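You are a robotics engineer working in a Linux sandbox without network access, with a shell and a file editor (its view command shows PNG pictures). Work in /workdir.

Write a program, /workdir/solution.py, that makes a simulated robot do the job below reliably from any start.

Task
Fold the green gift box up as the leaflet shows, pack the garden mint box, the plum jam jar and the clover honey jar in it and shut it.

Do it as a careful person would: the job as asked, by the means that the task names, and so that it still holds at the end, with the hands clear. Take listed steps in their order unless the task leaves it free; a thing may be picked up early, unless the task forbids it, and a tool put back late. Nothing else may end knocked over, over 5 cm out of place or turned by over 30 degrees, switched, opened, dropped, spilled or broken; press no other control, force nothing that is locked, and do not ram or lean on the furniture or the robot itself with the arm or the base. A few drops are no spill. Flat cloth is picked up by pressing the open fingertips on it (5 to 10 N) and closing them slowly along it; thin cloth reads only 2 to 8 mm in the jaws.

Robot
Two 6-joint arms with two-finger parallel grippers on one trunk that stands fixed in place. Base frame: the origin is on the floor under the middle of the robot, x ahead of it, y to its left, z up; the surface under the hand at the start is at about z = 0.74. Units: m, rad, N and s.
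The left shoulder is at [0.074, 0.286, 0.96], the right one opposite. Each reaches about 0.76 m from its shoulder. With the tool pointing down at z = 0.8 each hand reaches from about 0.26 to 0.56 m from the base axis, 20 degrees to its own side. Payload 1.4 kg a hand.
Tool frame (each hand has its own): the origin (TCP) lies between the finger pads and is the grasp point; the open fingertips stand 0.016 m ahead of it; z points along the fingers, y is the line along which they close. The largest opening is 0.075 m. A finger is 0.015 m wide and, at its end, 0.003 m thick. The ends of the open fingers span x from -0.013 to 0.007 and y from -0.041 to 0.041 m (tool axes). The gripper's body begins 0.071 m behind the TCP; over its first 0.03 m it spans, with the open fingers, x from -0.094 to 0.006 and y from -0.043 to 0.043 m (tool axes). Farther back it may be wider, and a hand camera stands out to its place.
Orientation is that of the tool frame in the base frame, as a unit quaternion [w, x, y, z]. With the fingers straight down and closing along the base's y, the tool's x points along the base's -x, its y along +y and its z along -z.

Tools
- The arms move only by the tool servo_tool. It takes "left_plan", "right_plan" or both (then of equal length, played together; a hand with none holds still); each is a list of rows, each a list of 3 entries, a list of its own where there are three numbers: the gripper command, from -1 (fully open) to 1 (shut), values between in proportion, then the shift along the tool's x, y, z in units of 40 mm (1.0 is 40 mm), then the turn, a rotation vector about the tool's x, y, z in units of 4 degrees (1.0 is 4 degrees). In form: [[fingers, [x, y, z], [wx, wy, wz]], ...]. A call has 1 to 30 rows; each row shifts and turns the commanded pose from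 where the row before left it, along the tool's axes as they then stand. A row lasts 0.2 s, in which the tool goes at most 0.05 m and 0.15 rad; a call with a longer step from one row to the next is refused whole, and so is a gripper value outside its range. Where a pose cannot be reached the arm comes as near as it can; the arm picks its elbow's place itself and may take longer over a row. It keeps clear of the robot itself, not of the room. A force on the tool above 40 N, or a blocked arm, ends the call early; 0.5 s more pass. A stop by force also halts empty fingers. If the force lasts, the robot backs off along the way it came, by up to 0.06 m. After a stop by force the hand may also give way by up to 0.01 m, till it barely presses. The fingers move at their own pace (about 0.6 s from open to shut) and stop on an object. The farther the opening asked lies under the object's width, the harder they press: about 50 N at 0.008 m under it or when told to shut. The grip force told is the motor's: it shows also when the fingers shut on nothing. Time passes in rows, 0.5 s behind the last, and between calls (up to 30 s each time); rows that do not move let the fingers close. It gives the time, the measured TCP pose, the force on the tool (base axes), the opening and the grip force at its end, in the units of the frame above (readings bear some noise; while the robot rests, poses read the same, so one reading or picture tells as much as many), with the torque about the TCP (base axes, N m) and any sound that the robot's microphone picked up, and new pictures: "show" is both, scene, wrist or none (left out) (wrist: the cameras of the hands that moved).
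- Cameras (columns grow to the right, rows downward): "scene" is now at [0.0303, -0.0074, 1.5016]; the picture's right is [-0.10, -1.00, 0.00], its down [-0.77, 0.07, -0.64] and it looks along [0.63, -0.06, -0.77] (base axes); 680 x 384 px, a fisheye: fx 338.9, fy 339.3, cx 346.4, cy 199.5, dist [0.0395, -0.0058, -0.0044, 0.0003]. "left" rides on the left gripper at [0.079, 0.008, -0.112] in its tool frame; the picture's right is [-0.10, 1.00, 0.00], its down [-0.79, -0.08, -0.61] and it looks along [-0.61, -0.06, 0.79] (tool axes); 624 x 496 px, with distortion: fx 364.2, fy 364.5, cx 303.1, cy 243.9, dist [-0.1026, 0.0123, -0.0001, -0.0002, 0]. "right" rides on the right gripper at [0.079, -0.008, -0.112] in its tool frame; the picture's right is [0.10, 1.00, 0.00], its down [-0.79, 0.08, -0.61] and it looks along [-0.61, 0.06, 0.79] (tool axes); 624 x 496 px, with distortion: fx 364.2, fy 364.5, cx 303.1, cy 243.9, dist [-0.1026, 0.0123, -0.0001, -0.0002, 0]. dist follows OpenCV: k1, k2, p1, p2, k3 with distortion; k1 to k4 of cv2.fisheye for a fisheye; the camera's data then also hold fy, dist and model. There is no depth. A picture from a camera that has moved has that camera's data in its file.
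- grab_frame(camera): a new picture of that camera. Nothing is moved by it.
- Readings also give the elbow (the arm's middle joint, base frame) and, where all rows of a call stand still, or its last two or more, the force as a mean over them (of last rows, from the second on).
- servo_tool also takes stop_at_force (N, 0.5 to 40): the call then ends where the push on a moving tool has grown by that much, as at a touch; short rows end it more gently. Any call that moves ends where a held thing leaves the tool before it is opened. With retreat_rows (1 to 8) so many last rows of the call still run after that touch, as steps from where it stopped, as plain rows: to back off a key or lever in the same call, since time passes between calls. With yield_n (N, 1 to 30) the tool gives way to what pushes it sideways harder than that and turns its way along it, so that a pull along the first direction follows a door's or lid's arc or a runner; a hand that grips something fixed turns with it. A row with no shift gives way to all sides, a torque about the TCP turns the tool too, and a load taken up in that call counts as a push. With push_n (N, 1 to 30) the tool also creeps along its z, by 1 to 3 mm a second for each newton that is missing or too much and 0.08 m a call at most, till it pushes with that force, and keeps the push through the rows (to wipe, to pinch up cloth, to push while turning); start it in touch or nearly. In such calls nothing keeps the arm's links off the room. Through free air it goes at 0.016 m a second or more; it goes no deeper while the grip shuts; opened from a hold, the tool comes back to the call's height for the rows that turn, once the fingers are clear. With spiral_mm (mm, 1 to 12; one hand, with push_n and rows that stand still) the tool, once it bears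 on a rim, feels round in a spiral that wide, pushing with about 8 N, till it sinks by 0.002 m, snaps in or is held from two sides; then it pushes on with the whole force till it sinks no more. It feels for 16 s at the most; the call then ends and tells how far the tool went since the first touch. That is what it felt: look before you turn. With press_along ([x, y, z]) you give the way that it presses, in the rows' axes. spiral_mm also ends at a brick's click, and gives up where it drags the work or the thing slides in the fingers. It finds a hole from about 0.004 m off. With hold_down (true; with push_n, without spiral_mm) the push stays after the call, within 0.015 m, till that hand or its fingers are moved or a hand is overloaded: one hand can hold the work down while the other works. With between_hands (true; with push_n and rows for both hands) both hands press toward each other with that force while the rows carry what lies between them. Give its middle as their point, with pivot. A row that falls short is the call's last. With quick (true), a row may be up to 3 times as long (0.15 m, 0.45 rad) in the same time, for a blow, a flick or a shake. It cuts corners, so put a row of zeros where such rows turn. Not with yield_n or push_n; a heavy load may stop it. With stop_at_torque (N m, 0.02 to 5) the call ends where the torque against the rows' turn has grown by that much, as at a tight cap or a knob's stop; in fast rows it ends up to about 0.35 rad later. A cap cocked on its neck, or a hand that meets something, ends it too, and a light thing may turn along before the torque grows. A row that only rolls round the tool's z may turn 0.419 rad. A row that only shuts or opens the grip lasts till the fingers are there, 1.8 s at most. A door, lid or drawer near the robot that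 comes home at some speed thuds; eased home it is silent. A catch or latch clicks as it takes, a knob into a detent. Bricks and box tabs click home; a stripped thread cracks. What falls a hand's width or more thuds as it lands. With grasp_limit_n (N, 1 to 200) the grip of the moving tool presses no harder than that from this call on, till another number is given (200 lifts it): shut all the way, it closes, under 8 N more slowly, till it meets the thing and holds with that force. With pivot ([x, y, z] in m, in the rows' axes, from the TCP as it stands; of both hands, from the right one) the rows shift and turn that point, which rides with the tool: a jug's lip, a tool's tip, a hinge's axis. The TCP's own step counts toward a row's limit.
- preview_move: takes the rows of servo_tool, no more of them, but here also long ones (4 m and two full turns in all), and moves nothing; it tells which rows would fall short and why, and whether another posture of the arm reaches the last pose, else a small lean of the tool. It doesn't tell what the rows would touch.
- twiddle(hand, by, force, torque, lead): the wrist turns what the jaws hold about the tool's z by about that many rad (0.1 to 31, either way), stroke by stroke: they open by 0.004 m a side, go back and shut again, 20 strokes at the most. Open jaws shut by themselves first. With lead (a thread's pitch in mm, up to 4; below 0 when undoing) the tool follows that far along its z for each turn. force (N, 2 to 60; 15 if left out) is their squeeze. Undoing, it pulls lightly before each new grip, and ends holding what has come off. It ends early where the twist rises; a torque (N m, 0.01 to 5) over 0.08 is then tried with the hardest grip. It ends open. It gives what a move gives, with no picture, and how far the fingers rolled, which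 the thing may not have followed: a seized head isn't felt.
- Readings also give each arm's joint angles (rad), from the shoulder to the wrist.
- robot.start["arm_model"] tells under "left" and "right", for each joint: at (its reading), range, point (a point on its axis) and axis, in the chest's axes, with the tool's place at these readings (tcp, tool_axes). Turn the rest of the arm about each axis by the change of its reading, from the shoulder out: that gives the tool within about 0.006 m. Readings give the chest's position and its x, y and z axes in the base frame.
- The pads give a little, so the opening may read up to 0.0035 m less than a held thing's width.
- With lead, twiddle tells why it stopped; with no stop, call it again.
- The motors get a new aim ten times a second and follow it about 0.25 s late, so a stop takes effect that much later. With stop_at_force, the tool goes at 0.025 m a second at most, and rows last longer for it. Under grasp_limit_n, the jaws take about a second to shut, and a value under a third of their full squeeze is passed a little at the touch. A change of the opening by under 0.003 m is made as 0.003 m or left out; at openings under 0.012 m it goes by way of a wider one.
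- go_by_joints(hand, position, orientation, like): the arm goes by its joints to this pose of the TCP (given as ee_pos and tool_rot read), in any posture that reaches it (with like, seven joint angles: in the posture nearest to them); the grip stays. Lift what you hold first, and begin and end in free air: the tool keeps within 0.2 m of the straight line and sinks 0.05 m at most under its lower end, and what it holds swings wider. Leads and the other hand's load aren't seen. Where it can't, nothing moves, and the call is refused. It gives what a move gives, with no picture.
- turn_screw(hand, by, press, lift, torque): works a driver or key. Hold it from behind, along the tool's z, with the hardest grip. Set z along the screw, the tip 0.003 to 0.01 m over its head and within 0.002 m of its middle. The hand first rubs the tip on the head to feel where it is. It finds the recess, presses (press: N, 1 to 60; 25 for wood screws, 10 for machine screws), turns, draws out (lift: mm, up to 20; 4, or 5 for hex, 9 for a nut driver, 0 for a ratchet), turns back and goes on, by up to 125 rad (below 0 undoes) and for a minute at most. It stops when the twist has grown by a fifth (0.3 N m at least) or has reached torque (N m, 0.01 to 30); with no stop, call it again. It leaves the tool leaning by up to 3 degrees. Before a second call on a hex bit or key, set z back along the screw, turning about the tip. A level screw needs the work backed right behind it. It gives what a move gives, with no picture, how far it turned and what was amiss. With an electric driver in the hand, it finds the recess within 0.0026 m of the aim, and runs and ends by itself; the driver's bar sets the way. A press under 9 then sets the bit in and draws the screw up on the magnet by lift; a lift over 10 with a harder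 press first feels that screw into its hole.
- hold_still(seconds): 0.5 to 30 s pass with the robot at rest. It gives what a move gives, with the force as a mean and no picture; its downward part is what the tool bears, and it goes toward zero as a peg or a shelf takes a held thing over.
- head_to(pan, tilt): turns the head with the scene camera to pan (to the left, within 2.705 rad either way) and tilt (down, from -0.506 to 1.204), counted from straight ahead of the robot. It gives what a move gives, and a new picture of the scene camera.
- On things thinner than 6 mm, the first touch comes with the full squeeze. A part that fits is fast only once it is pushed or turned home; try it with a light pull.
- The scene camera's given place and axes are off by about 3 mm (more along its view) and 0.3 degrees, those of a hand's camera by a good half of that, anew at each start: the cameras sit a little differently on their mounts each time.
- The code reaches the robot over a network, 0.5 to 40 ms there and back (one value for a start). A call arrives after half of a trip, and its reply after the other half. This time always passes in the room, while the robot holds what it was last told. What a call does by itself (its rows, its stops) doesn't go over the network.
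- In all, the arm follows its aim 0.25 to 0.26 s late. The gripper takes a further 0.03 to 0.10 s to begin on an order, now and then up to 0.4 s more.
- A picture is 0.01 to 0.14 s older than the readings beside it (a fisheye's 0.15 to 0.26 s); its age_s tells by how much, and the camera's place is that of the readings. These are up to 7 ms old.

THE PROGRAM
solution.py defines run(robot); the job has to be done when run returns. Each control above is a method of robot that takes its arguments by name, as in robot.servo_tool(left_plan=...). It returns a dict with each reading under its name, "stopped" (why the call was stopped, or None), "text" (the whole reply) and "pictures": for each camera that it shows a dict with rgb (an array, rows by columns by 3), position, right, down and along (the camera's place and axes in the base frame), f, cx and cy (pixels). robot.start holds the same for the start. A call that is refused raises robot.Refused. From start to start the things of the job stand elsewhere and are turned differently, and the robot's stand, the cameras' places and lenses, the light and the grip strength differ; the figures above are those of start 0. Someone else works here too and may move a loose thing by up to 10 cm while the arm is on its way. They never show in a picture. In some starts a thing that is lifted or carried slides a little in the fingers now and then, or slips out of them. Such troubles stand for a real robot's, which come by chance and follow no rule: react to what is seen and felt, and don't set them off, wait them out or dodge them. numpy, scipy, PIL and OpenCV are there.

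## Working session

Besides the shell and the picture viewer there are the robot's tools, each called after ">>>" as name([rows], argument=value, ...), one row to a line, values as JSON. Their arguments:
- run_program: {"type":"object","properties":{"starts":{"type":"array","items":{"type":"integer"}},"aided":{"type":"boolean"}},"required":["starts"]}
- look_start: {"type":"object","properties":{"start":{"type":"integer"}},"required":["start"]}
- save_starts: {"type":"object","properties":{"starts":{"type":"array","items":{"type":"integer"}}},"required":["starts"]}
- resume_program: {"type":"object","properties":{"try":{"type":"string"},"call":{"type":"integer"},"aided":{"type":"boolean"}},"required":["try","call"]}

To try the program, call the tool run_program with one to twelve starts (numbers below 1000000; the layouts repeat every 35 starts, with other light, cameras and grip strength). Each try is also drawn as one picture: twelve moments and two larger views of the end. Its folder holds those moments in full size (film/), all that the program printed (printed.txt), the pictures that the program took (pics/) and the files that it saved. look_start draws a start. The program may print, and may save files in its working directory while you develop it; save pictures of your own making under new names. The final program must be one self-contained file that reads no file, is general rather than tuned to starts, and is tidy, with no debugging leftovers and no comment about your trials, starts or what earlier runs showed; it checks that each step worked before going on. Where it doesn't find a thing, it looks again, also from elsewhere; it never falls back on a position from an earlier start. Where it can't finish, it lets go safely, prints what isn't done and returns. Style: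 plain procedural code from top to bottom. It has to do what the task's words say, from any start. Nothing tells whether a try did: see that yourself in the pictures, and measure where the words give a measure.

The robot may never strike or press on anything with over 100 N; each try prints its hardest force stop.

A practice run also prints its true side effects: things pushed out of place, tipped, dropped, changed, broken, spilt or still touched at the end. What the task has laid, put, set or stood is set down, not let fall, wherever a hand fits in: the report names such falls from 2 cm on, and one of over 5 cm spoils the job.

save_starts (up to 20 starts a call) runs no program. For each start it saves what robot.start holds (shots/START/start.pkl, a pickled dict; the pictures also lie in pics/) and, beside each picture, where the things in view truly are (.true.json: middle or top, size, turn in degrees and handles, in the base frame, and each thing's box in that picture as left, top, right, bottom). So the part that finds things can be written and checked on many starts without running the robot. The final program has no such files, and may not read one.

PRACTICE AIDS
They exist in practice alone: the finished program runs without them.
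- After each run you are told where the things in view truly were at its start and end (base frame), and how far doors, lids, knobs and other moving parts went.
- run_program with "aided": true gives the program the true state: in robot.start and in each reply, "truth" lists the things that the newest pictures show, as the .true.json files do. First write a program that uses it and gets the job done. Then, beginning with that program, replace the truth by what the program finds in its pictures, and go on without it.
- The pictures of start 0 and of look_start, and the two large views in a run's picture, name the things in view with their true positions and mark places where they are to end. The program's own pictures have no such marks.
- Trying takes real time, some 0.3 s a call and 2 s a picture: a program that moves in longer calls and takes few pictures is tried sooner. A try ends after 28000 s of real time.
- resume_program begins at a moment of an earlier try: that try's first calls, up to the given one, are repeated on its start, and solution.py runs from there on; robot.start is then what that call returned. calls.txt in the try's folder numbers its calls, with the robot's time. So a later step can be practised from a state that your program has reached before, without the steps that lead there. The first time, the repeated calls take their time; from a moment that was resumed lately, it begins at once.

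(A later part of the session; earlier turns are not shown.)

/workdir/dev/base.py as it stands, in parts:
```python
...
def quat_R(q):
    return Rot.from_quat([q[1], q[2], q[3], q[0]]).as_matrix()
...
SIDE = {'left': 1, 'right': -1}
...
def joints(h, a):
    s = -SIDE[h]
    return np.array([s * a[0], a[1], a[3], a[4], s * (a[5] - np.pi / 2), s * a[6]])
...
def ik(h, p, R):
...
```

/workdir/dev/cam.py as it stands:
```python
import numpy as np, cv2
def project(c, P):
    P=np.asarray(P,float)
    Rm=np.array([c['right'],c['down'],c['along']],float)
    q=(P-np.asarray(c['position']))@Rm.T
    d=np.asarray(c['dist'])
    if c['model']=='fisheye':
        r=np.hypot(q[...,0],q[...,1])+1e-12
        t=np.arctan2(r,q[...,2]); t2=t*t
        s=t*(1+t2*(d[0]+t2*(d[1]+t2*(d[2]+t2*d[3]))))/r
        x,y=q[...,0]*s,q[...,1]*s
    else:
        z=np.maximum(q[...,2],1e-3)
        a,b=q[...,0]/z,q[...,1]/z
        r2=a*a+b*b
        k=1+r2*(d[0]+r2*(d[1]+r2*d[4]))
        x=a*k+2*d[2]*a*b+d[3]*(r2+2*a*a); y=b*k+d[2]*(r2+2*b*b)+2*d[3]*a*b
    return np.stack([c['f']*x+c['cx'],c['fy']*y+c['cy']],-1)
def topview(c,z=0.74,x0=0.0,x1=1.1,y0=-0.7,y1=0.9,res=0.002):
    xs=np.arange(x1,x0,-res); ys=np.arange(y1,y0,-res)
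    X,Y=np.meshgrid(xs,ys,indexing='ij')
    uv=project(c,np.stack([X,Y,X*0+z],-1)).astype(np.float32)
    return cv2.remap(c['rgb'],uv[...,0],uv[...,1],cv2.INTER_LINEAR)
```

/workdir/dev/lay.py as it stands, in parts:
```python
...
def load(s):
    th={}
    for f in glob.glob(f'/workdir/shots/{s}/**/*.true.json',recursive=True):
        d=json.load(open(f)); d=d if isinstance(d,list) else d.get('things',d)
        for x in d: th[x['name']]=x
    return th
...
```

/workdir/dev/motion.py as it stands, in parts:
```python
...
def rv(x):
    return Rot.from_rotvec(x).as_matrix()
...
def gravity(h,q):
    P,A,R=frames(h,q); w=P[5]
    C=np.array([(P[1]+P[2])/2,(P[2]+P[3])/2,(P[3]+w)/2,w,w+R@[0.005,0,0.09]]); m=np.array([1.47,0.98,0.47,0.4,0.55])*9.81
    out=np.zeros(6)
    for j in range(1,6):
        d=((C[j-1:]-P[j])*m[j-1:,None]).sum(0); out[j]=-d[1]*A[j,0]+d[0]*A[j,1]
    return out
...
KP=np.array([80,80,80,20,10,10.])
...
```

>>> run_program(starts=[5])

```text
start 5: the program ran to its end; ended at 16 s after 17 calls; force stops 0; side effects: none; picture: runs/017_start5/film.png
truly, at the start (base frame, m): green gift box middle [0.359, 0.138, 0.741], turned -82.0 degrees; garden mint box middle [0.359, -0.195, 0.758], turned 62.0 degrees; green gift box inside top [0.363, 0.138, 0.743], turned -82.0 degrees; plum jam jar middle [0.505, -0.274, 0.764], turned 62.0 degrees; clover honey jar middle [0.432, -0.234, 0.764], turned 62.0 degrees; green gift box front wall middle [0.27, 0.125, 0.741], turned to 0.0 degrees (shut 90.0, open 0.0); green gift box right front ear middle [0.288, 0.005, 0.741], turned to -0.0 degrees (shut 90.0, open 0.0); green gift box right outer wall middle [0.378, 0.009, 0.741], turned to -0.0 degrees (shut 90.0,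 open 0.0); green gift box right wall top middle [0.383, -0.026, 0.741], turned to 0.0 degrees (shut 90.0, open 0.0); green gift box back wall middle [0.449, 0.151, 0.741], turned to -0.0 degrees (shut 90.0, open 0.0); preserves tray middle [0.43, -0.233, 0.745], turned 62.0 degrees; green gift box right back ear middle [0.465, 0.03, 0.741], turned to 0.0 degrees (shut 90.0, open 0.0); green gift box right inner wall middle [0.388, -0.06, 0.741], turned to 0.0 degrees (shut 90.0, open 0.0); green gift box left front ear middle [0.253, 0.245, 0.741], turned to -0.0 degrees (shut 90.0, open 0.0); green gift box left outer wall middle [0.34, 0.266, 0.741], turned to -0.0 degrees (shut 90.0, open 0.0); green gift box left back ear middle [0.43, 0.27, 0.741], turned to 0.0 degrees (shut 90.0, open 0.0)
truly, at the end (base frame, m): green gift box middle [0.359, 0.138, 0.741], turned -82.0 degrees; garden mint box middle [0.359, -0.195, 0.758], turned 62.0 degrees; green gift box inside top [0.363, 0.138, 0.743], turned -82.0 degrees; plum jam jar middle [0.505, -0.274, 0.764], turned 62.0 degrees; clover honey jar middle [0.432, -0.234, 0.764], turned 62.0 degrees; green gift box back wall middle [0.449, 0.151, 0.741], turned to -0.0 degrees (shut 90.0, open 0.0); green gift box right outer wall middle [0.378, 0.009, 0.741], turned to -0.0 degrees (shut 90.0, open 0.0); green gift box right back ear middle [0.465, 0.03, 0.741], turned to 0.0 degrees (shut 90.0, open 0.0); green gift box right wall top middle [0.383, -0.026, 0.741], turned to 0.0 degrees (shut 90.0, open 0.0); green gift box front wall middle [0.27, 0.125, 0.741], turned to 0.0 degrees (shut 90.0, open 0.0); green gift box right front ear middle [0.288, 0.005, 0.741], turned to -0.0 degrees (shut 90.0, open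 0.0); green gift box right inner wall middle [0.388, -0.06, 0.741], turned to 0.0 degrees (shut 90.0, open 0.0); green gift box lid middle [0.537, 0.163, 0.741], turned to -0.0 degrees (shut 90.0, open 0.0); green gift box right lid wing middle [0.553, 0.054, 0.741], turned to 0.0 degrees (shut 90.0, open 0.0); green gift box left back ear middle [0.43, 0.27, 0.741], turned to 0.0 degrees (shut 90.0, open 0.0); green gift box left outer wall middle [0.34, 0.266, 0.741], turned to -0.0 degrees (shut 90.0, open 0.0)
truly, parts that move: green gift box front wall turns from 90 (shut) to 0 (open) degrees: 0 at the start, 0 to 0 on the way, 0 at the end; green gift box right front ear turns from 90 (shut) to 0 (open) degrees: -0 at the start, -0 to -0 on the way, -0 at the end; green gift box right outer wall turns from 90 (shut) to 0 (open) degrees: -0 at the start, -0 to -0 on the way, -0 at the end; green gift box right wall top turns from 90 (shut) to 0 (open) degrees: 0 at the start, 0 to 0 on the way, 0 at the end; green gift box back wall turns from 90 (shut) to 0 (open) degrees: -0 at the start, -0 to -0 on the way, -0 at the end; green gift box right back ear turns from 90 (shut) to 0 (open) degrees: 0 at the start, 0 to 0 on the way, 0 at the end; green gift box right inner wall turns from 90 (shut) to 0 (open) degrees: 0 at the start, 0 to 0 on the way, 0 at the end; green gift box left front ear turns from 90 (shut) to 0 (open) degrees: -0 at the start, -0 to -0 on the way, -0 at the end
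```

```bash
cd /workdir/dev; cat ../runs/017*/out.txt; python3 an11.py
```

```text
x [ 0.01  1.   -0.01]
x [ 0.01  1.   -0.01]
y [ 1.   -0.01  0.  ]
y [ 1.   -0.01  0.  ]
```

View /workdir/dev/t.png

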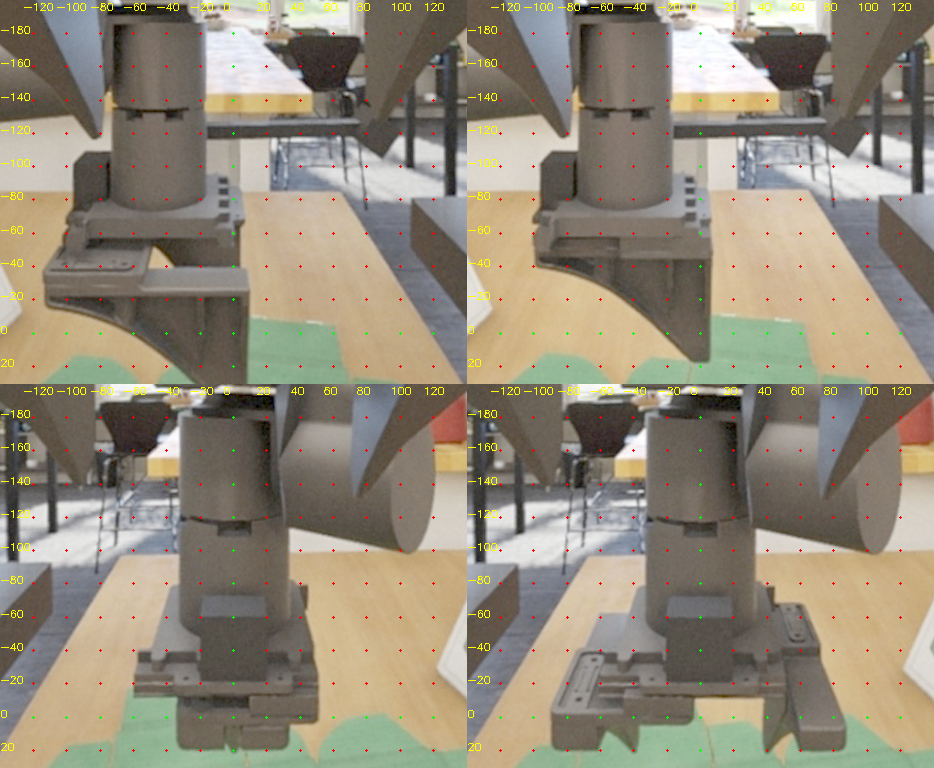

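```bash
cd /workdir/dev
cat > an9.py <<'E'
import pickle,glob,sys
exec(open('base.py').read()); exec(open('motion.py').read())
np.set_printoptions(suppress=True,linewidth=200,precision=2)
def rows(run):
  L=pickle.load(open(run+'/log.pkl','rb')); out={h:[[] for j in range(6)] for h in SIDE}
  for h in SIDE:
    P=None; qprev=None
    for n,name,kw,d in L:
        if name=='go_by_joints' and kw['hand']==h: P=(np.array(kw['position']),quat_R(kw['orientation']))
        if name=='servo_tool' and h+'_plan' in kw and P is not None:
            p,R=P; Q=[ik(h,p,R)[0]]
            for g,t,w in kw[h+'_plan']:
                p=p+R@np.array(t)*0.04; R=R@rv(np.radians(4)*np.array(w)); Q.append(ik(h,p,R)[0])
            P=(p,R); Q=np.array(Q)
            if 'out of reach' in d['text']: P=None; continue
            q=joints(h,d[h+'_joint angles']); F=np.array(d.get(h+'_mean force',d[h+'_wrist_force']))
            if np.linalg.norm(F)<3.2 and d[h+'_ee_pos'][2]>0.765:
                dq=np.diff(Q,axis=0); dq=dq[np.abs(dq).max(1)>1e-6]
                for j in range(6):
                    if len(dq)>=2 and (np.sign(dq[:,j])==np.sign(dq[-1,j])).all() and abs(q[j]-qprev[j])>0.01 and (q[j]-qprev[j])*dq[-1,j]>0:
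                        out[h][j].append((np.sign(dq[-1,j]),gravity(h,q)[j],dq[-1,j],(Q[-1,j]-q[j])*KP[j],np.abs(np.diff(Q,axis=0)[-1]).max()<1e-6))
        if h+'_joint angles' in d: qprev=joints(h,d[h+'_joint angles'])
  return out
if __name__=='__main__':
 for st in sys.argv[1:]:
  D=[rows(r) for r in glob.glob('../runs/*_start'+st) if glob.glob(r+'/log.pkl')]
  for h in SIDE:
    for j in range(6):
        X=np.array(sum([d[h][j] for d in D],[]))
        if len(X)<6: continue
        s,g,v,e,rest=X.T
        A=np.c_[s,s*np.abs(g),g,v*10]; c=np.linalg.solve(A.T@A+1e-2*np.eye(4),A.T@e)
        print(st,h,j,len(X),'fric,load,grav,vel',c,'rms',(A@c-e).std().round(3),'g',g.min().round(1),g.max().round(1),'+',e[s>0].mean().round(2),'-',e[s<0].mean().round(2))
E
python3 an9.py 5 4 2>&1 | grep -v Warn
```

```text
5 left 0 71 fric,load,grav,vel [ 0.59  0.    0.   -0.44] rms 0.269 g 0.0 0.0 + 0.5 - -0.44
5 left 1 78 fric,load,grav,vel [ 0.96  0.14 -0.03 -0.39] rms 0.296 g 1.8 8.6 + 1.52 - -1.7
5 left 2 89 fric,load,grav,vel [ 0.75  0.16 -0.05 -0.02] rms 0.408 g 2.8 5.2 + 1.16 - -1.61
5 left 3 65 fric,load,grav,vel [ 0.37 -0.23 -0.13  0.08] rms 0.116 g -0.4 0.5 + 0.37 - -0.4
5 left 4 36 fric,load,grav,vel [ 0.17  0.04 -0.01  0.05] rms 0.037 g -0.3 0.3 + 0.18 - -0.2
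5 left 5 62 fric,load,grav,vel [ 0.14 -0.24  0.01  0.05] rms 0.061 g -0.0 0.0 + 0.18 - -0.15
5 right 0 16 fric,load,grav,vel [ 1.02  0.    0.   -1.12] rms 0.217 g 0.0 0.0 + 0.68 - -0.1
5 right 1 24 fric,load,grav,vel [ 0.65  0.16 -0.03 -0.11] rms 0.307 g 4.8 11.2 + 1.86 - -2.18
5 right 2 16 fric,load,grav,vel [ 0.99 -0.07 -0.03  1.33] rms 0.386 g 3.6 5.3 + 1.17 - -1.52
5 right 3 20 fric,load,grav,vel [ 0.56 -0.15 -0.14  0.04] rms 0.107 g 0.0 0.8 + 0.5 - -0.56
5 right 4 20 fric,load,grav,vel [ 0.19  0.1   0.02 -0.01] rms 0.02 g -0.1 0.3 + 0.2 - -0.19
5 right 5 20 fric,load,grav,vel [ 0.09 -0.1  -0.04  0.09] rms 0.058 g -0.0 0.0 + 0.15 - -0.14
4 left 0 24 fric,load,grav,vel [ 0.64  0.    0.   -0.3 ] rms 0.248 g 0.0 0.0 + 0.59 - -0.34
4 left 1 24 fric,load,grav,vel [ 0.55  0.18 -0.05 -0.07] rms 0.223 g 0.9 8.9 + 1.4 - -1.68
4 left 2 22 fric,load,grav,vel [ 0.31  0.24 -0.04 -0.11] rms 0.264 g 4.1 5.0 + 1.18 - -1.55
4 left 3 22 fric,load,grav,vel [ 0.4  -0.06  0.15  0.06] rms 0.061 g -0.3 0.5 + 0.43 - -0.4
4 left 4 23 fric,load,grav,vel [0.18 0.06 0.02 0.04] rms 0.016 g -0.3 0.1 + 0.21 - -0.19
4 left 5 24 fric,load,grav,vel [ 0.15  0.08 -0.11  0.  ] rms 0.029 g -0.0 0.0 + 0.17 - -0.13
4 right 0 15 fric,load,grav,vel [ 0.6   0.    0.   -0.14] rms 0.234 g 0.0 0.0 + 0.6 - -0.42
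4 right 1 15 fric,load,grav,vel [ 0.21  0.23 -0.05 -0.07] rms 0.276 g 3.4 10.4 + 1.54 - -1.78
4 right 2 15 fric,load,grav,vel [ 0.11  0.29 -0.    0.03] rms 0.337 g 4.3 5.2 + 1.47 - -1.53
4 right 3 13 fric,load,grav,vel [ 0.47 -0.02 -0.17  0.02] rms 0.08 g -0.1 0.8 + 0.41 - -0.59
4 right 4 15 fric,load,grav,vel [ 0.14  0.02 -0.04  0.02] rms 0.021 g -0.2 0.3 + 0.15 - -0.16
4 right 5 15 fric,load,grav,vel [ 0.17 -0.01 -0.05  0.01] rms 0.031 g -0.0 0.0 + 0.17 - -0.18
```

```bash
cd /workdir; ls dev runs; wc -l dev/*.py
```

```text
dev:
an1.py
an11.py
an2.py
an3.py
an4.py
an6.py
an7.py
an8.py
an9.py
ba.py
base.py
blank0.py
blank1.py
cal.pkl
cal2.pkl
cam.py
chk.py
e1.py
e10.py
e11.py
e2.py
e3.py
e4.py
e5.py
e6.py
e7.py
e8.py
e9.py
kin.py
lay.py
lg.py
lib0.py
log.pkl
m0.jpg
m1.jpg
m2.jpg
m3.jpg
mk
mont.py
mont2.py
motion.py
ortho.png
out.txt
pr
pvx.pkl
sh.py
t.jpg
t.png
t2.png

runs:
003_start5
004_start5
005_start4
005_start5
006_start5
007_start5
008_start5
009_start5
010_start5
011_start5
012_start5
013_start5
014_start5
015_start5
016_start5
017_start5
   31 dev/an1.py
   23 dev/an11.py
   11 dev/an2.py
   54 dev/an3.py
   56 dev/an4.py
   18 dev/an6.py
   24 dev/an7.py
   17 dev/an8.py
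   33 dev/an9.py
   71 dev/ba.py
  114 dev/base.py
   82 dev/blank0.py
   22 dev/blank1.py
   23 dev/cam.py
   22 dev/chk.py
   41 dev/e1.py
   19 dev/e10.py
    8 dev/e11.py
   38 dev/e2.py
   28 dev/e3.py
   28 dev/e4.py
   21 dev/e5.py
   18 dev/e6.py
   29 dev/e7.py
   20 dev/e8.py
   24 dev/e9.py
   25 dev/kin.py
   26 dev/lay.py
   13 dev/lg.py
   11 dev/lib0.py
   11 dev/mont.py
   12 dev/mont2.py
  133 dev/motion.py
   20 dev/sh.py
 1126 total
```

```bash
cd /workdir/dev; cat base.py motion.py mk chk.py
```

```text
import numpy as np, cv2, json, pickle, time
from scipy.spatial.transform import Rotation as Rot

def quat_R(q):
    return Rot.from_quat([q[1], q[2], q[3], q[0]]).as_matrix()
def R_quat(R):
    q = Rot.from_matrix(R).as_quat()
    return [float(q[3]), float(q[0]), float(q[1]), float(q[2])]
def rot(axis, deg):
    return Rot.from_rotvec(np.radians(deg) * np.array(axis, float) / np.linalg.norm(axis)).as_matrix()
def Rx(a):
    c, s = np.cos(a), np.sin(a)
    return np.array([[1, 0, 0], [0, c, -s], [0, s, c]])
def Ry(a):
    c, s = np.cos(a), np.sin(a)
    return np.array([[c, 0, s], [0, 1, 0], [-s, 0, c]])
def Rz(a):
    c, s = np.cos(a), np.sin(a)
    return np.array([[c, -s, 0], [s, c, 0], [0, 0, 1]])
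DOWN = np.diag([-1.0, 1.0, -1.0])
SIDE = {'left': 1, 'right': -1}
QLO = np.array([-2.58, -1.535, 0.035, -1.535, -1.535, -2.059])
QHI = np.array([2.58, 2.059, 3.054, 1.535, 1.535, 2.059])

def joints(h, a):
    s = -SIDE[h]
    return np.array([s * a[0], a[1], a[3], a[4], s * (a[5] - np.pi / 2), s * a[6]])
def fk(h, q):
    R = Rz(q[0]); p = np.array([0.06, 0.3 * SIDE[h], 0.96]) + R @ [0.02, 0, 0]
    R = R @ Ry(q[1]); p = p + R @ [0, 0, 0.264]
    R = R @ Ry(q[2]); p = p + R @ [-0.06, 0, 0.245]
    R = R @ Ry(q[3]); p = p + R @ [0, 0, 0.074]
    R = R @ Rx(q[4]) @ Rz(q[5])
    return p + R @ [0.044, 0, 0.1663], R
def ik(h, p, R):
    w = np.asarray(p) - R @ [0.044, 0, 0.1663] - [0.06, 0.3 * SIDE[h], 0.96]
    q1 = np.arctan2(w[1], w[0])
    M = Rz(-q1) @ R
    q5 = np.arcsin(np.clip(-M[1, 2], -1, 1)); phi = np.arctan2(M[0, 2], M[2, 2]) % (2 * np.pi); q6 = np.arctan2(M[1, 0], M[1, 1])
    r = np.hypot(w[0], w[1]) - 0.02 - 0.074 * np.sin(phi); z = w[2] - 0.074 * np.cos(phi)
    a, b = 0.264, np.hypot(0.06, 0.245)
    c = (r * r + z * z - a * a - b * b) / (2 * a * b)
    e = np.arccos(np.clip(c, -1, 1))
    q2 = np.arctan2(r, z) - np.arctan2(b * np.sin(e), a + b * np.cos(e))
    q3 = e + np.arctan2(0.06, 0.245)
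    q = np.array([q1, q2, q3, phi - q2 - q3, q5, q6])
    return q, min(np.min(q - QLO), np.min(QHI - q), (1 - c) * 3)

class Log:
    """development only: keeps every reply"""
    def __init__(s, robot):
        s.r = robot; s.start = robot.start; s.Refused = robot.Refused; s.log = []; s.n = 0
        s.keep('start', {}, robot.start)
    def keep(s, name, kw, r):
        d = {k: v for k, v in r.items() if k != 'pictures'}
        d['pictures'] = {c: {k: (v if k != 'rgb' else cv2.imencode('.jpg', v[:, :, ::-1], [1, 97])[1]) for k, v in p.items()} for c, p in (r.get('pictures') or {}).items()}
        s.log.append((s.n, name, kw, d))
    def __getattr__(s, name):
        def f(**kw):
            s.n += 1
            r = getattr(s.r, name)(**kw)
            s.keep(name, kw, r)
            return r
        return f
    def save(s):
        pickle.dump(s.log, open('log.pkl', 'wb'))

DEAD = np.array([0.007, 0.025, 0.018, 0.015, 0.008, 0.015])
S = {}
def take(r):
    for h in SIDE:
        S[h]['q'] = joints(h, r[h + '_joint angles'])
        S[h]['F'] = np.array(r.get(h + '_mean force', r[h + '_wrist_force']))
        S[h]['w'] = r[h + '_width']
    S['r'] = r
    return r
def init(robot):
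    S['robot'] = robot
    for h in SIDE:
        S[h] = {'g': -1.0}
    take(robot.start)
    for h in SIDE:
        S[h]['qc'] = S[h]['q'].copy()
def jump(h, p, R):
    q, m = ik(h, p, R)
    r = S['robot'].go_by_joints(hand=h, position=[float(v) for v in p], orientation=R_quat(R))
    S[h]['qc'] = q
    return take(r)
def send(plans, **kw):
    """plans: hand -> list of (qc, grip)"""
    n = max(len(v) for v in plans.values())
    for i in range(0, n, 30):
        arg = {}
        for h, plan in plans.items():
            plan = (plan + [plan[-1]] * n)[i:min(n, i + 30)]
            p, R = fk(h, S[h]['qc']); rows = []
            for qc, g in plan:
                p2, R2 = fk(h, qc)
                rows.append([float(g), [float(v) for v in R.T @ (p2 - p) / 0.04], [float(v) for v in Rot.from_matrix(R.T @ R2).as_rotvec() / np.radians(4)]])
                p, R = p2, R2
            arg[h + '_plan'] = rows
            S[h]['qc'], S[h]['g'] = plan[-1][0].copy(), plan[-1][1]
        r = take(S['robot'].servo_tool(**arg, **kw))
        if r['stopped'] or 'out of reach' in r['text']:
            raise RuntimeError(str(r['stopped']) + ' '.join(l for l in r['text'].split('\n') if 'reach' in l))
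    return r
def jline(h, q, g=None, dp=0.04, da=0.12):
    """commanded joints from the present command to q"""
    q0 = S[h]['qc']; g = S[h]['g'] if g is None else g
    for n in range(1, 200):
        qs = [q0 + (q - q0) * (i / n) for i in range(n + 1)]
        ps = [fk(h, v) for v in qs]
        if all(np.linalg.norm(a[0] - b[0]) <= dp and Rot.from_matrix(a[1].T @ b[1]).magnitude() <= da for a, b in zip(ps, ps[1:])):
            return [(v, g) for v in qs[1:]]

# ---- true pose of a hand
def rv(x):
    return Rot.from_rotvec(x).as_matrix()
def frames(h,q):
    R=Rz(q[0]); p=np.array([0.06,0.3*SIDE[h],0.96]); P=[p]; A=[R[:,2]]; p=p+R@[0.02,0,0]
    for j,link in ((1,[0,0,0.264]),(2,[-0.06,0,0.245]),(3,[0,0,0.074])):
        P.append(p); A.append(R[:,1]); R=R@Ry(q[j]); p=p+R@link
    P.append(p); A.append(R[:,0]); R=R@Rx(q[4]); P.append(p); A.append(R[:,2]); R=R@Rz(q[5])
    return np.array(P),np.array(A),R
def gravity(h,q):
    P,A,R=frames(h,q); w=P[5]
    C=np.array([(P[1]+P[2])/2,(P[2]+P[3])/2,(P[3]+w)/2,w,w+R@[0.005,0,0.09]]); m=np.array([1.47,0.98,0.47,0.4,0.55])*9.81
    out=np.zeros(6)
    for j in range(1,6):
        d=((C[j-1:]-P[j])*m[j-1:,None]).sum(0); out[j]=-d[1]*A[j,0]+d[0]*A[j,1]
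    return out
def true_pose(h,q,s=None):
    c=S[h]['cal']; g=gravity(h,q)
    q=q+c['off']+c['comp']*g+c['gsign']*np.tanh(g/0.1)+(0 if s is None else c['back']*s)
    p,R=fk(h,q); b=np.array([0.06,0.3*SIDE[h],0.9]); Q=rv(c['base'][3:])
    return Q@(p-b)+b+c['base'][:3],Q@R
def read_for(h,p,R):
    c=S[h]['cal']; b=np.array([0.06,0.3*SIDE[h],0.9]); Q=rv(c['base'][3:])
    q,m=ik(h,Q.T@(p-b-c['base'][:3])+b,Q.T@R); g=gravity(h,q)
    return q-c['off']-c['comp']*g-c['gsign']*np.tanh(g/0.1),m
TIP=np.array([0.0,0,0.016])
KP=np.array([80,80,80,20,10,10.])
DEAD=np.array([0.009,0.022,0.018,0.018,0.016,0.016])
def tip(h):
    p,R=true_pose(h,S[h]['q']); return p+R@TIP,R
def gw(w): return float(np.clip(1-2*w/0.075,-1,1))
def path(h,keys,speed=0.1):
    """keys: (tip position, R, width[, force]) -> list of (q, grip, force)"""
    p0,R0=S[h].get('aim') or tip(h); w0=(1-S[h]['g'])*0.0375; F0=S[h].get('Fa',np.zeros(3)); out=[]
    for k in keys:
        p,R,w=k[:3]; p=np.asarray(p,float); F=np.asarray(k[3],float) if len(k)>3 else np.zeros(3); w=w0 if w is None else w
        v=Rot.from_matrix(R0.T@R).as_rotvec()
        n=int(max(1,np.ceil(np.linalg.norm(p-p0)/(speed*0.2)),np.ceil(np.linalg.norm(v)/min(0.08,speed*1.2)),np.ceil(np.linalg.norm(F-F0)/5)))
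        for i in range(1,n+1):
            t=i/n; Ri=R0@rv(v*t); pi=p0+(p-p0)*t
            q,m=read_for(h,pi-Ri@TIP,Ri)
            if m<0: print('UNREACHABLE',h,pi.round(3),q.round(2))
            out.append((q,gw(w0+(w-w0)*t),F0+(F-F0)*t,pi))
        p0,R0,w0,F0=p,R,w,F
    S[h]['aim']=(p0,R0); S[h]['Fa']=F0
    return out
def commands(h,pth):
    qe=S[h]['q'].copy(); lead=S[h].get('lead',np.zeros(6)).copy(); out=[]; qp=S[h].get('qp',qe)
    for q,g,F,pt in pth:
        d=q-qe; go=np.abs(d)>0.002
        if np.any(F):
            lead=DEAD*np.tanh((q-qp)/0.008); qe=q.copy()
        else:
            lead=np.where(go,np.sign(d)*DEAD,lead); qe=np.where(go,q,qe)
        qp=q
        P,A,R=frames(h,q); push=np.cross(A,pt-P)@F/KP
        qc=np.clip(q+lead+push,QLO,QHI)
        qprev=out[-1][0] if out else S[h]['qc']
        a,b=fk(h,qprev),fk(h,qc)
        n=int(np.ceil(max(np.linalg.norm(a[0]-b[0])/0.048,Rot.from_matrix(a[1].T@b[1]).magnitude()/0.145,1e-9)))
        out+=[(qprev+(qc-qprev)*(i+1)/n,g) for i in range(n)]
    S[h]['lead']=lead; S[h]['qp']=qp
    return out
def move(speed=0.1,rest=1,kw={},**hands):
    plans={h:commands(h,path(h,k,speed)) for h,k in hands.items()}
    n=max(len(v) for v in plans.values())
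    return send({h:v+[v[-1]]*(n-len(v)+rest) for h,v in plans.items()},**kw)
def travel(h,p,R,w=None):
    q,m=read_for(h,np.asarray(p)-R@TIP,R)
    if m<0: print('UNREACHABLE',h,p,q.round(2))
    S[h]['lead']=DEAD*np.sign(q-S[h]['q']); S[h]['aim']=(np.asarray(p,float),R); S[h]['Fa']=np.zeros(3)
    pl=jline(h,q+S[h]['lead'],None if w is None else gw(w))
    return send({h:pl+[pl[-1]]})
def B(x,y,z):
    return S['box'][0]+S['box'][1]@np.array([x,y,z])/1000
def BR(yaw,ty=0,tx=0):
    """tool down, its x at yaw (deg, box frame), then leaned about the box's x (tx) and y (ty)"""
    return S['box'][1]@Rx(np.radians(tx))@Ry(np.radians(ty))@Rz(np.radians(yaw))@np.diag([1.,-1,-1])
def hand(cam,pitch=0,roll=0):
    """tool down with its camera toward azimuth cam (box frame), leaned toward the camera's side by pitch, toward cam+90 by roll"""
    return S['box'][1]@Rz(np.radians(cam))@Rx(np.radians(-roll))@Ry(np.radians(pitch))@np.diag([1.,-1,-1])
def V(x,y,z): return S['box'][1]@np.array([x,y,z],float)
def where(h,t=''):
    p,R=tip(h); Q=S['box'][1]
    print(t,h[0],((p-S['box'][0])@Q*1000).round(1),'z',(R[:,2]@Q).round(2),'F',(S[h]['F']@Q).round(1),'w',round(S[h]['w']*1000,1),S['r'][h+'_gripper_force'],*[l for l in S['r']['text'].split('\n') if 'ound' in l])
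SHORT={'front wall':'F','back wall':'B','lid':'lid','tuck flap':'tuck'}
def truth(cams=('scene',),t='',set_box=False):
    th={}
    for c in cams:
        r=S['robot'].grab_frame(camera=c)
        for x in r.get('truth',[]): th[x['name'].replace('green gift box','').strip()]=x
    a={SHORT.get(k,''.join(w[0] for w in k.split())):round(v['now']) for k,v in th.items() if 'now' in v}
    b=th.get('')
    print('  T',t,'#%d'%S['robot'].n,b and (b['centre'],b['yaw'],b['tilt']),' '.join('%s=%d'%kv for kv in sorted(a.items())))
    if set_box and b: S['box']=(np.array([*b['centre'][:2],0.74]),Rz(np.radians(b['yaw'])))
    return a
def cal5():
    D=np.radians
    mk=lambda off,comp,back,gs,base:dict(off=D(off),comp=D(comp),back=D(back),gsign=D(gs),base=np.r_[np.array(base[:3])/1000,D(base[3:])])
    S['left']['cal']=mk([0.14,-0.54,0.25,-0.84,1.15,1.69],[0,.07,-.1,.34,-.14,.17],[-.1,-.05,-.03,-.07,-.11,-.11],[0,-.01,0,.13,.11,.42],[-4.4,.8,-1.5,.36,-.63,.01])
    S['right']['cal']=mk([.6,.43,-.33,2.91,2.8,.2],[0,.03,.08,.4,.88,.08],[-.15,-.1,-.03,-.09,-.11,-.1],[0,0,0,.05,.04,.19],[10.3,1.8,-.58,.52,-.36,.02])
    S['box']=(np.array([0.359,0.138,0.74]),Rz(np.radians(-82)))
np.set_printoptions(suppress=True,linewidth=200)
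def run(robot):
    robot=Log(robot)
    init(robot)
    import sys,traceback
    old=sys.stdout; sys.stdout=open('out.txt','w')
    try: main(robot)
    except Exception: traceback.print_exc(file=sys.stdout); traceback.print_exc(file=old)
    finally:
        robot.save(); sys.stdout.close(); sys.stdout=old
def pinch(h,crease,out,length,cam,pitch,tilt,inner=7,grip=6):
    """crease: point (box mm) on the crease; out: azimuth of the flap"""
    o=np.array([np.cos(np.radians(out)),np.sin(np.radians(out)),0]); ax=V(-o[1],o[0],0); c=np.array([*crease,0.])
    def pose(d,a,z=3,w=0.075,F=None):
        T=rv(-ax*np.radians(a))
        k=(B(*(c-o*d+[0,0,z]))+T@V(*o)*w/2,T@hand(cam,pitch),w)
        return k if F is None else k+([0,0,-F],)
    d0=min(inner,68-length-2)
    travel(h,*pose(d0-3,-1,50))
    move(**{h:[pose(d0-3,-1,10)]})
    move(**{h:[pose(d0-3,-1,3,F=15)]},speed=0.03); where(h,'press')
    d=-(((tip(h)[0]-B(*c))@V(*o))*1000-37.5); print('inner finger at',d)
    k=pose(d,-1,3,F=15)
    move(**{h:[(k[0],k[1],0.0,k[3])]},rest=4,kw=dict(grasp_limit_n=grip)); where(h,'squeeze')
    w=S[h]['w']; keys=[]
    for a in list(range(4,tilt,4))+[tilt]:
        k=pose(d,a,3,w=w,F=15); keys.append((k[0],k[1],0.0,k[3]))
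    move(**{h:keys},speed=0.05,rest=2); where(h,'tilt'); truth(('scene',h))
    k=pose(d,tilt,3,F=8)
    move(**{h:[k]},speed=0.05,rest=2,kw=dict(grasp_limit_n=200)); move(**{h:[pose(d-3,tilt*0.6,45),pose(d,0,90)]}); truth(('scene',h),'rel')
#!/bin/sh
cd /workdir/dev; cat base.py motion.py "$@" > ../solution.py; python3 -m py_compile ../solution.py
# dry run of an experiment against an ideal robot
import sys,numpy as np
src=open('/workdir/solution.py').read(); G={}; exec(src,G)
import pickle
class Fake:
    Refused=Exception
    def __init__(s,st):
        s.start=dict(pickle.load(open(f'/workdir/shots/{st}/start.pkl','rb'))); s.start['pictures']={}; s.d=dict(s.start); s.t=0
    def put(s,h,q):
        k=-G['SIDE'][h]; s.d[h+'_joint angles']=[k*q[0],q[1],0,q[2],q[3],k*q[4]+np.pi/2,k*q[5]]
    def go_by_joints(s,hand,position,orientation):
        q,m=G['ik'](hand,position,G['quat_R'](orientation)); s.put(hand,q); s.t+=1.2
        if m<0: print('JUMP UNREACHABLE',hand,position)
        return dict(s.d)
    def servo_tool(s,**k):
        for h in('left','right'):
            if h+'_plan' in k: s.put(h,G['S'][h]['qc']); n=len(k[h+'_plan'])
        s.t+=n*.2+.5
        return dict(s.d)
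    def __getattr__(s,n): return lambda **k:dict(s.d)
r=Fake(5); G['run'](r); print('sim time',r.t)
print(''.join(l for l in open('out.txt') if 'UNREACH' in l or 'Error' in l or 'File' in l)[:1500])
```

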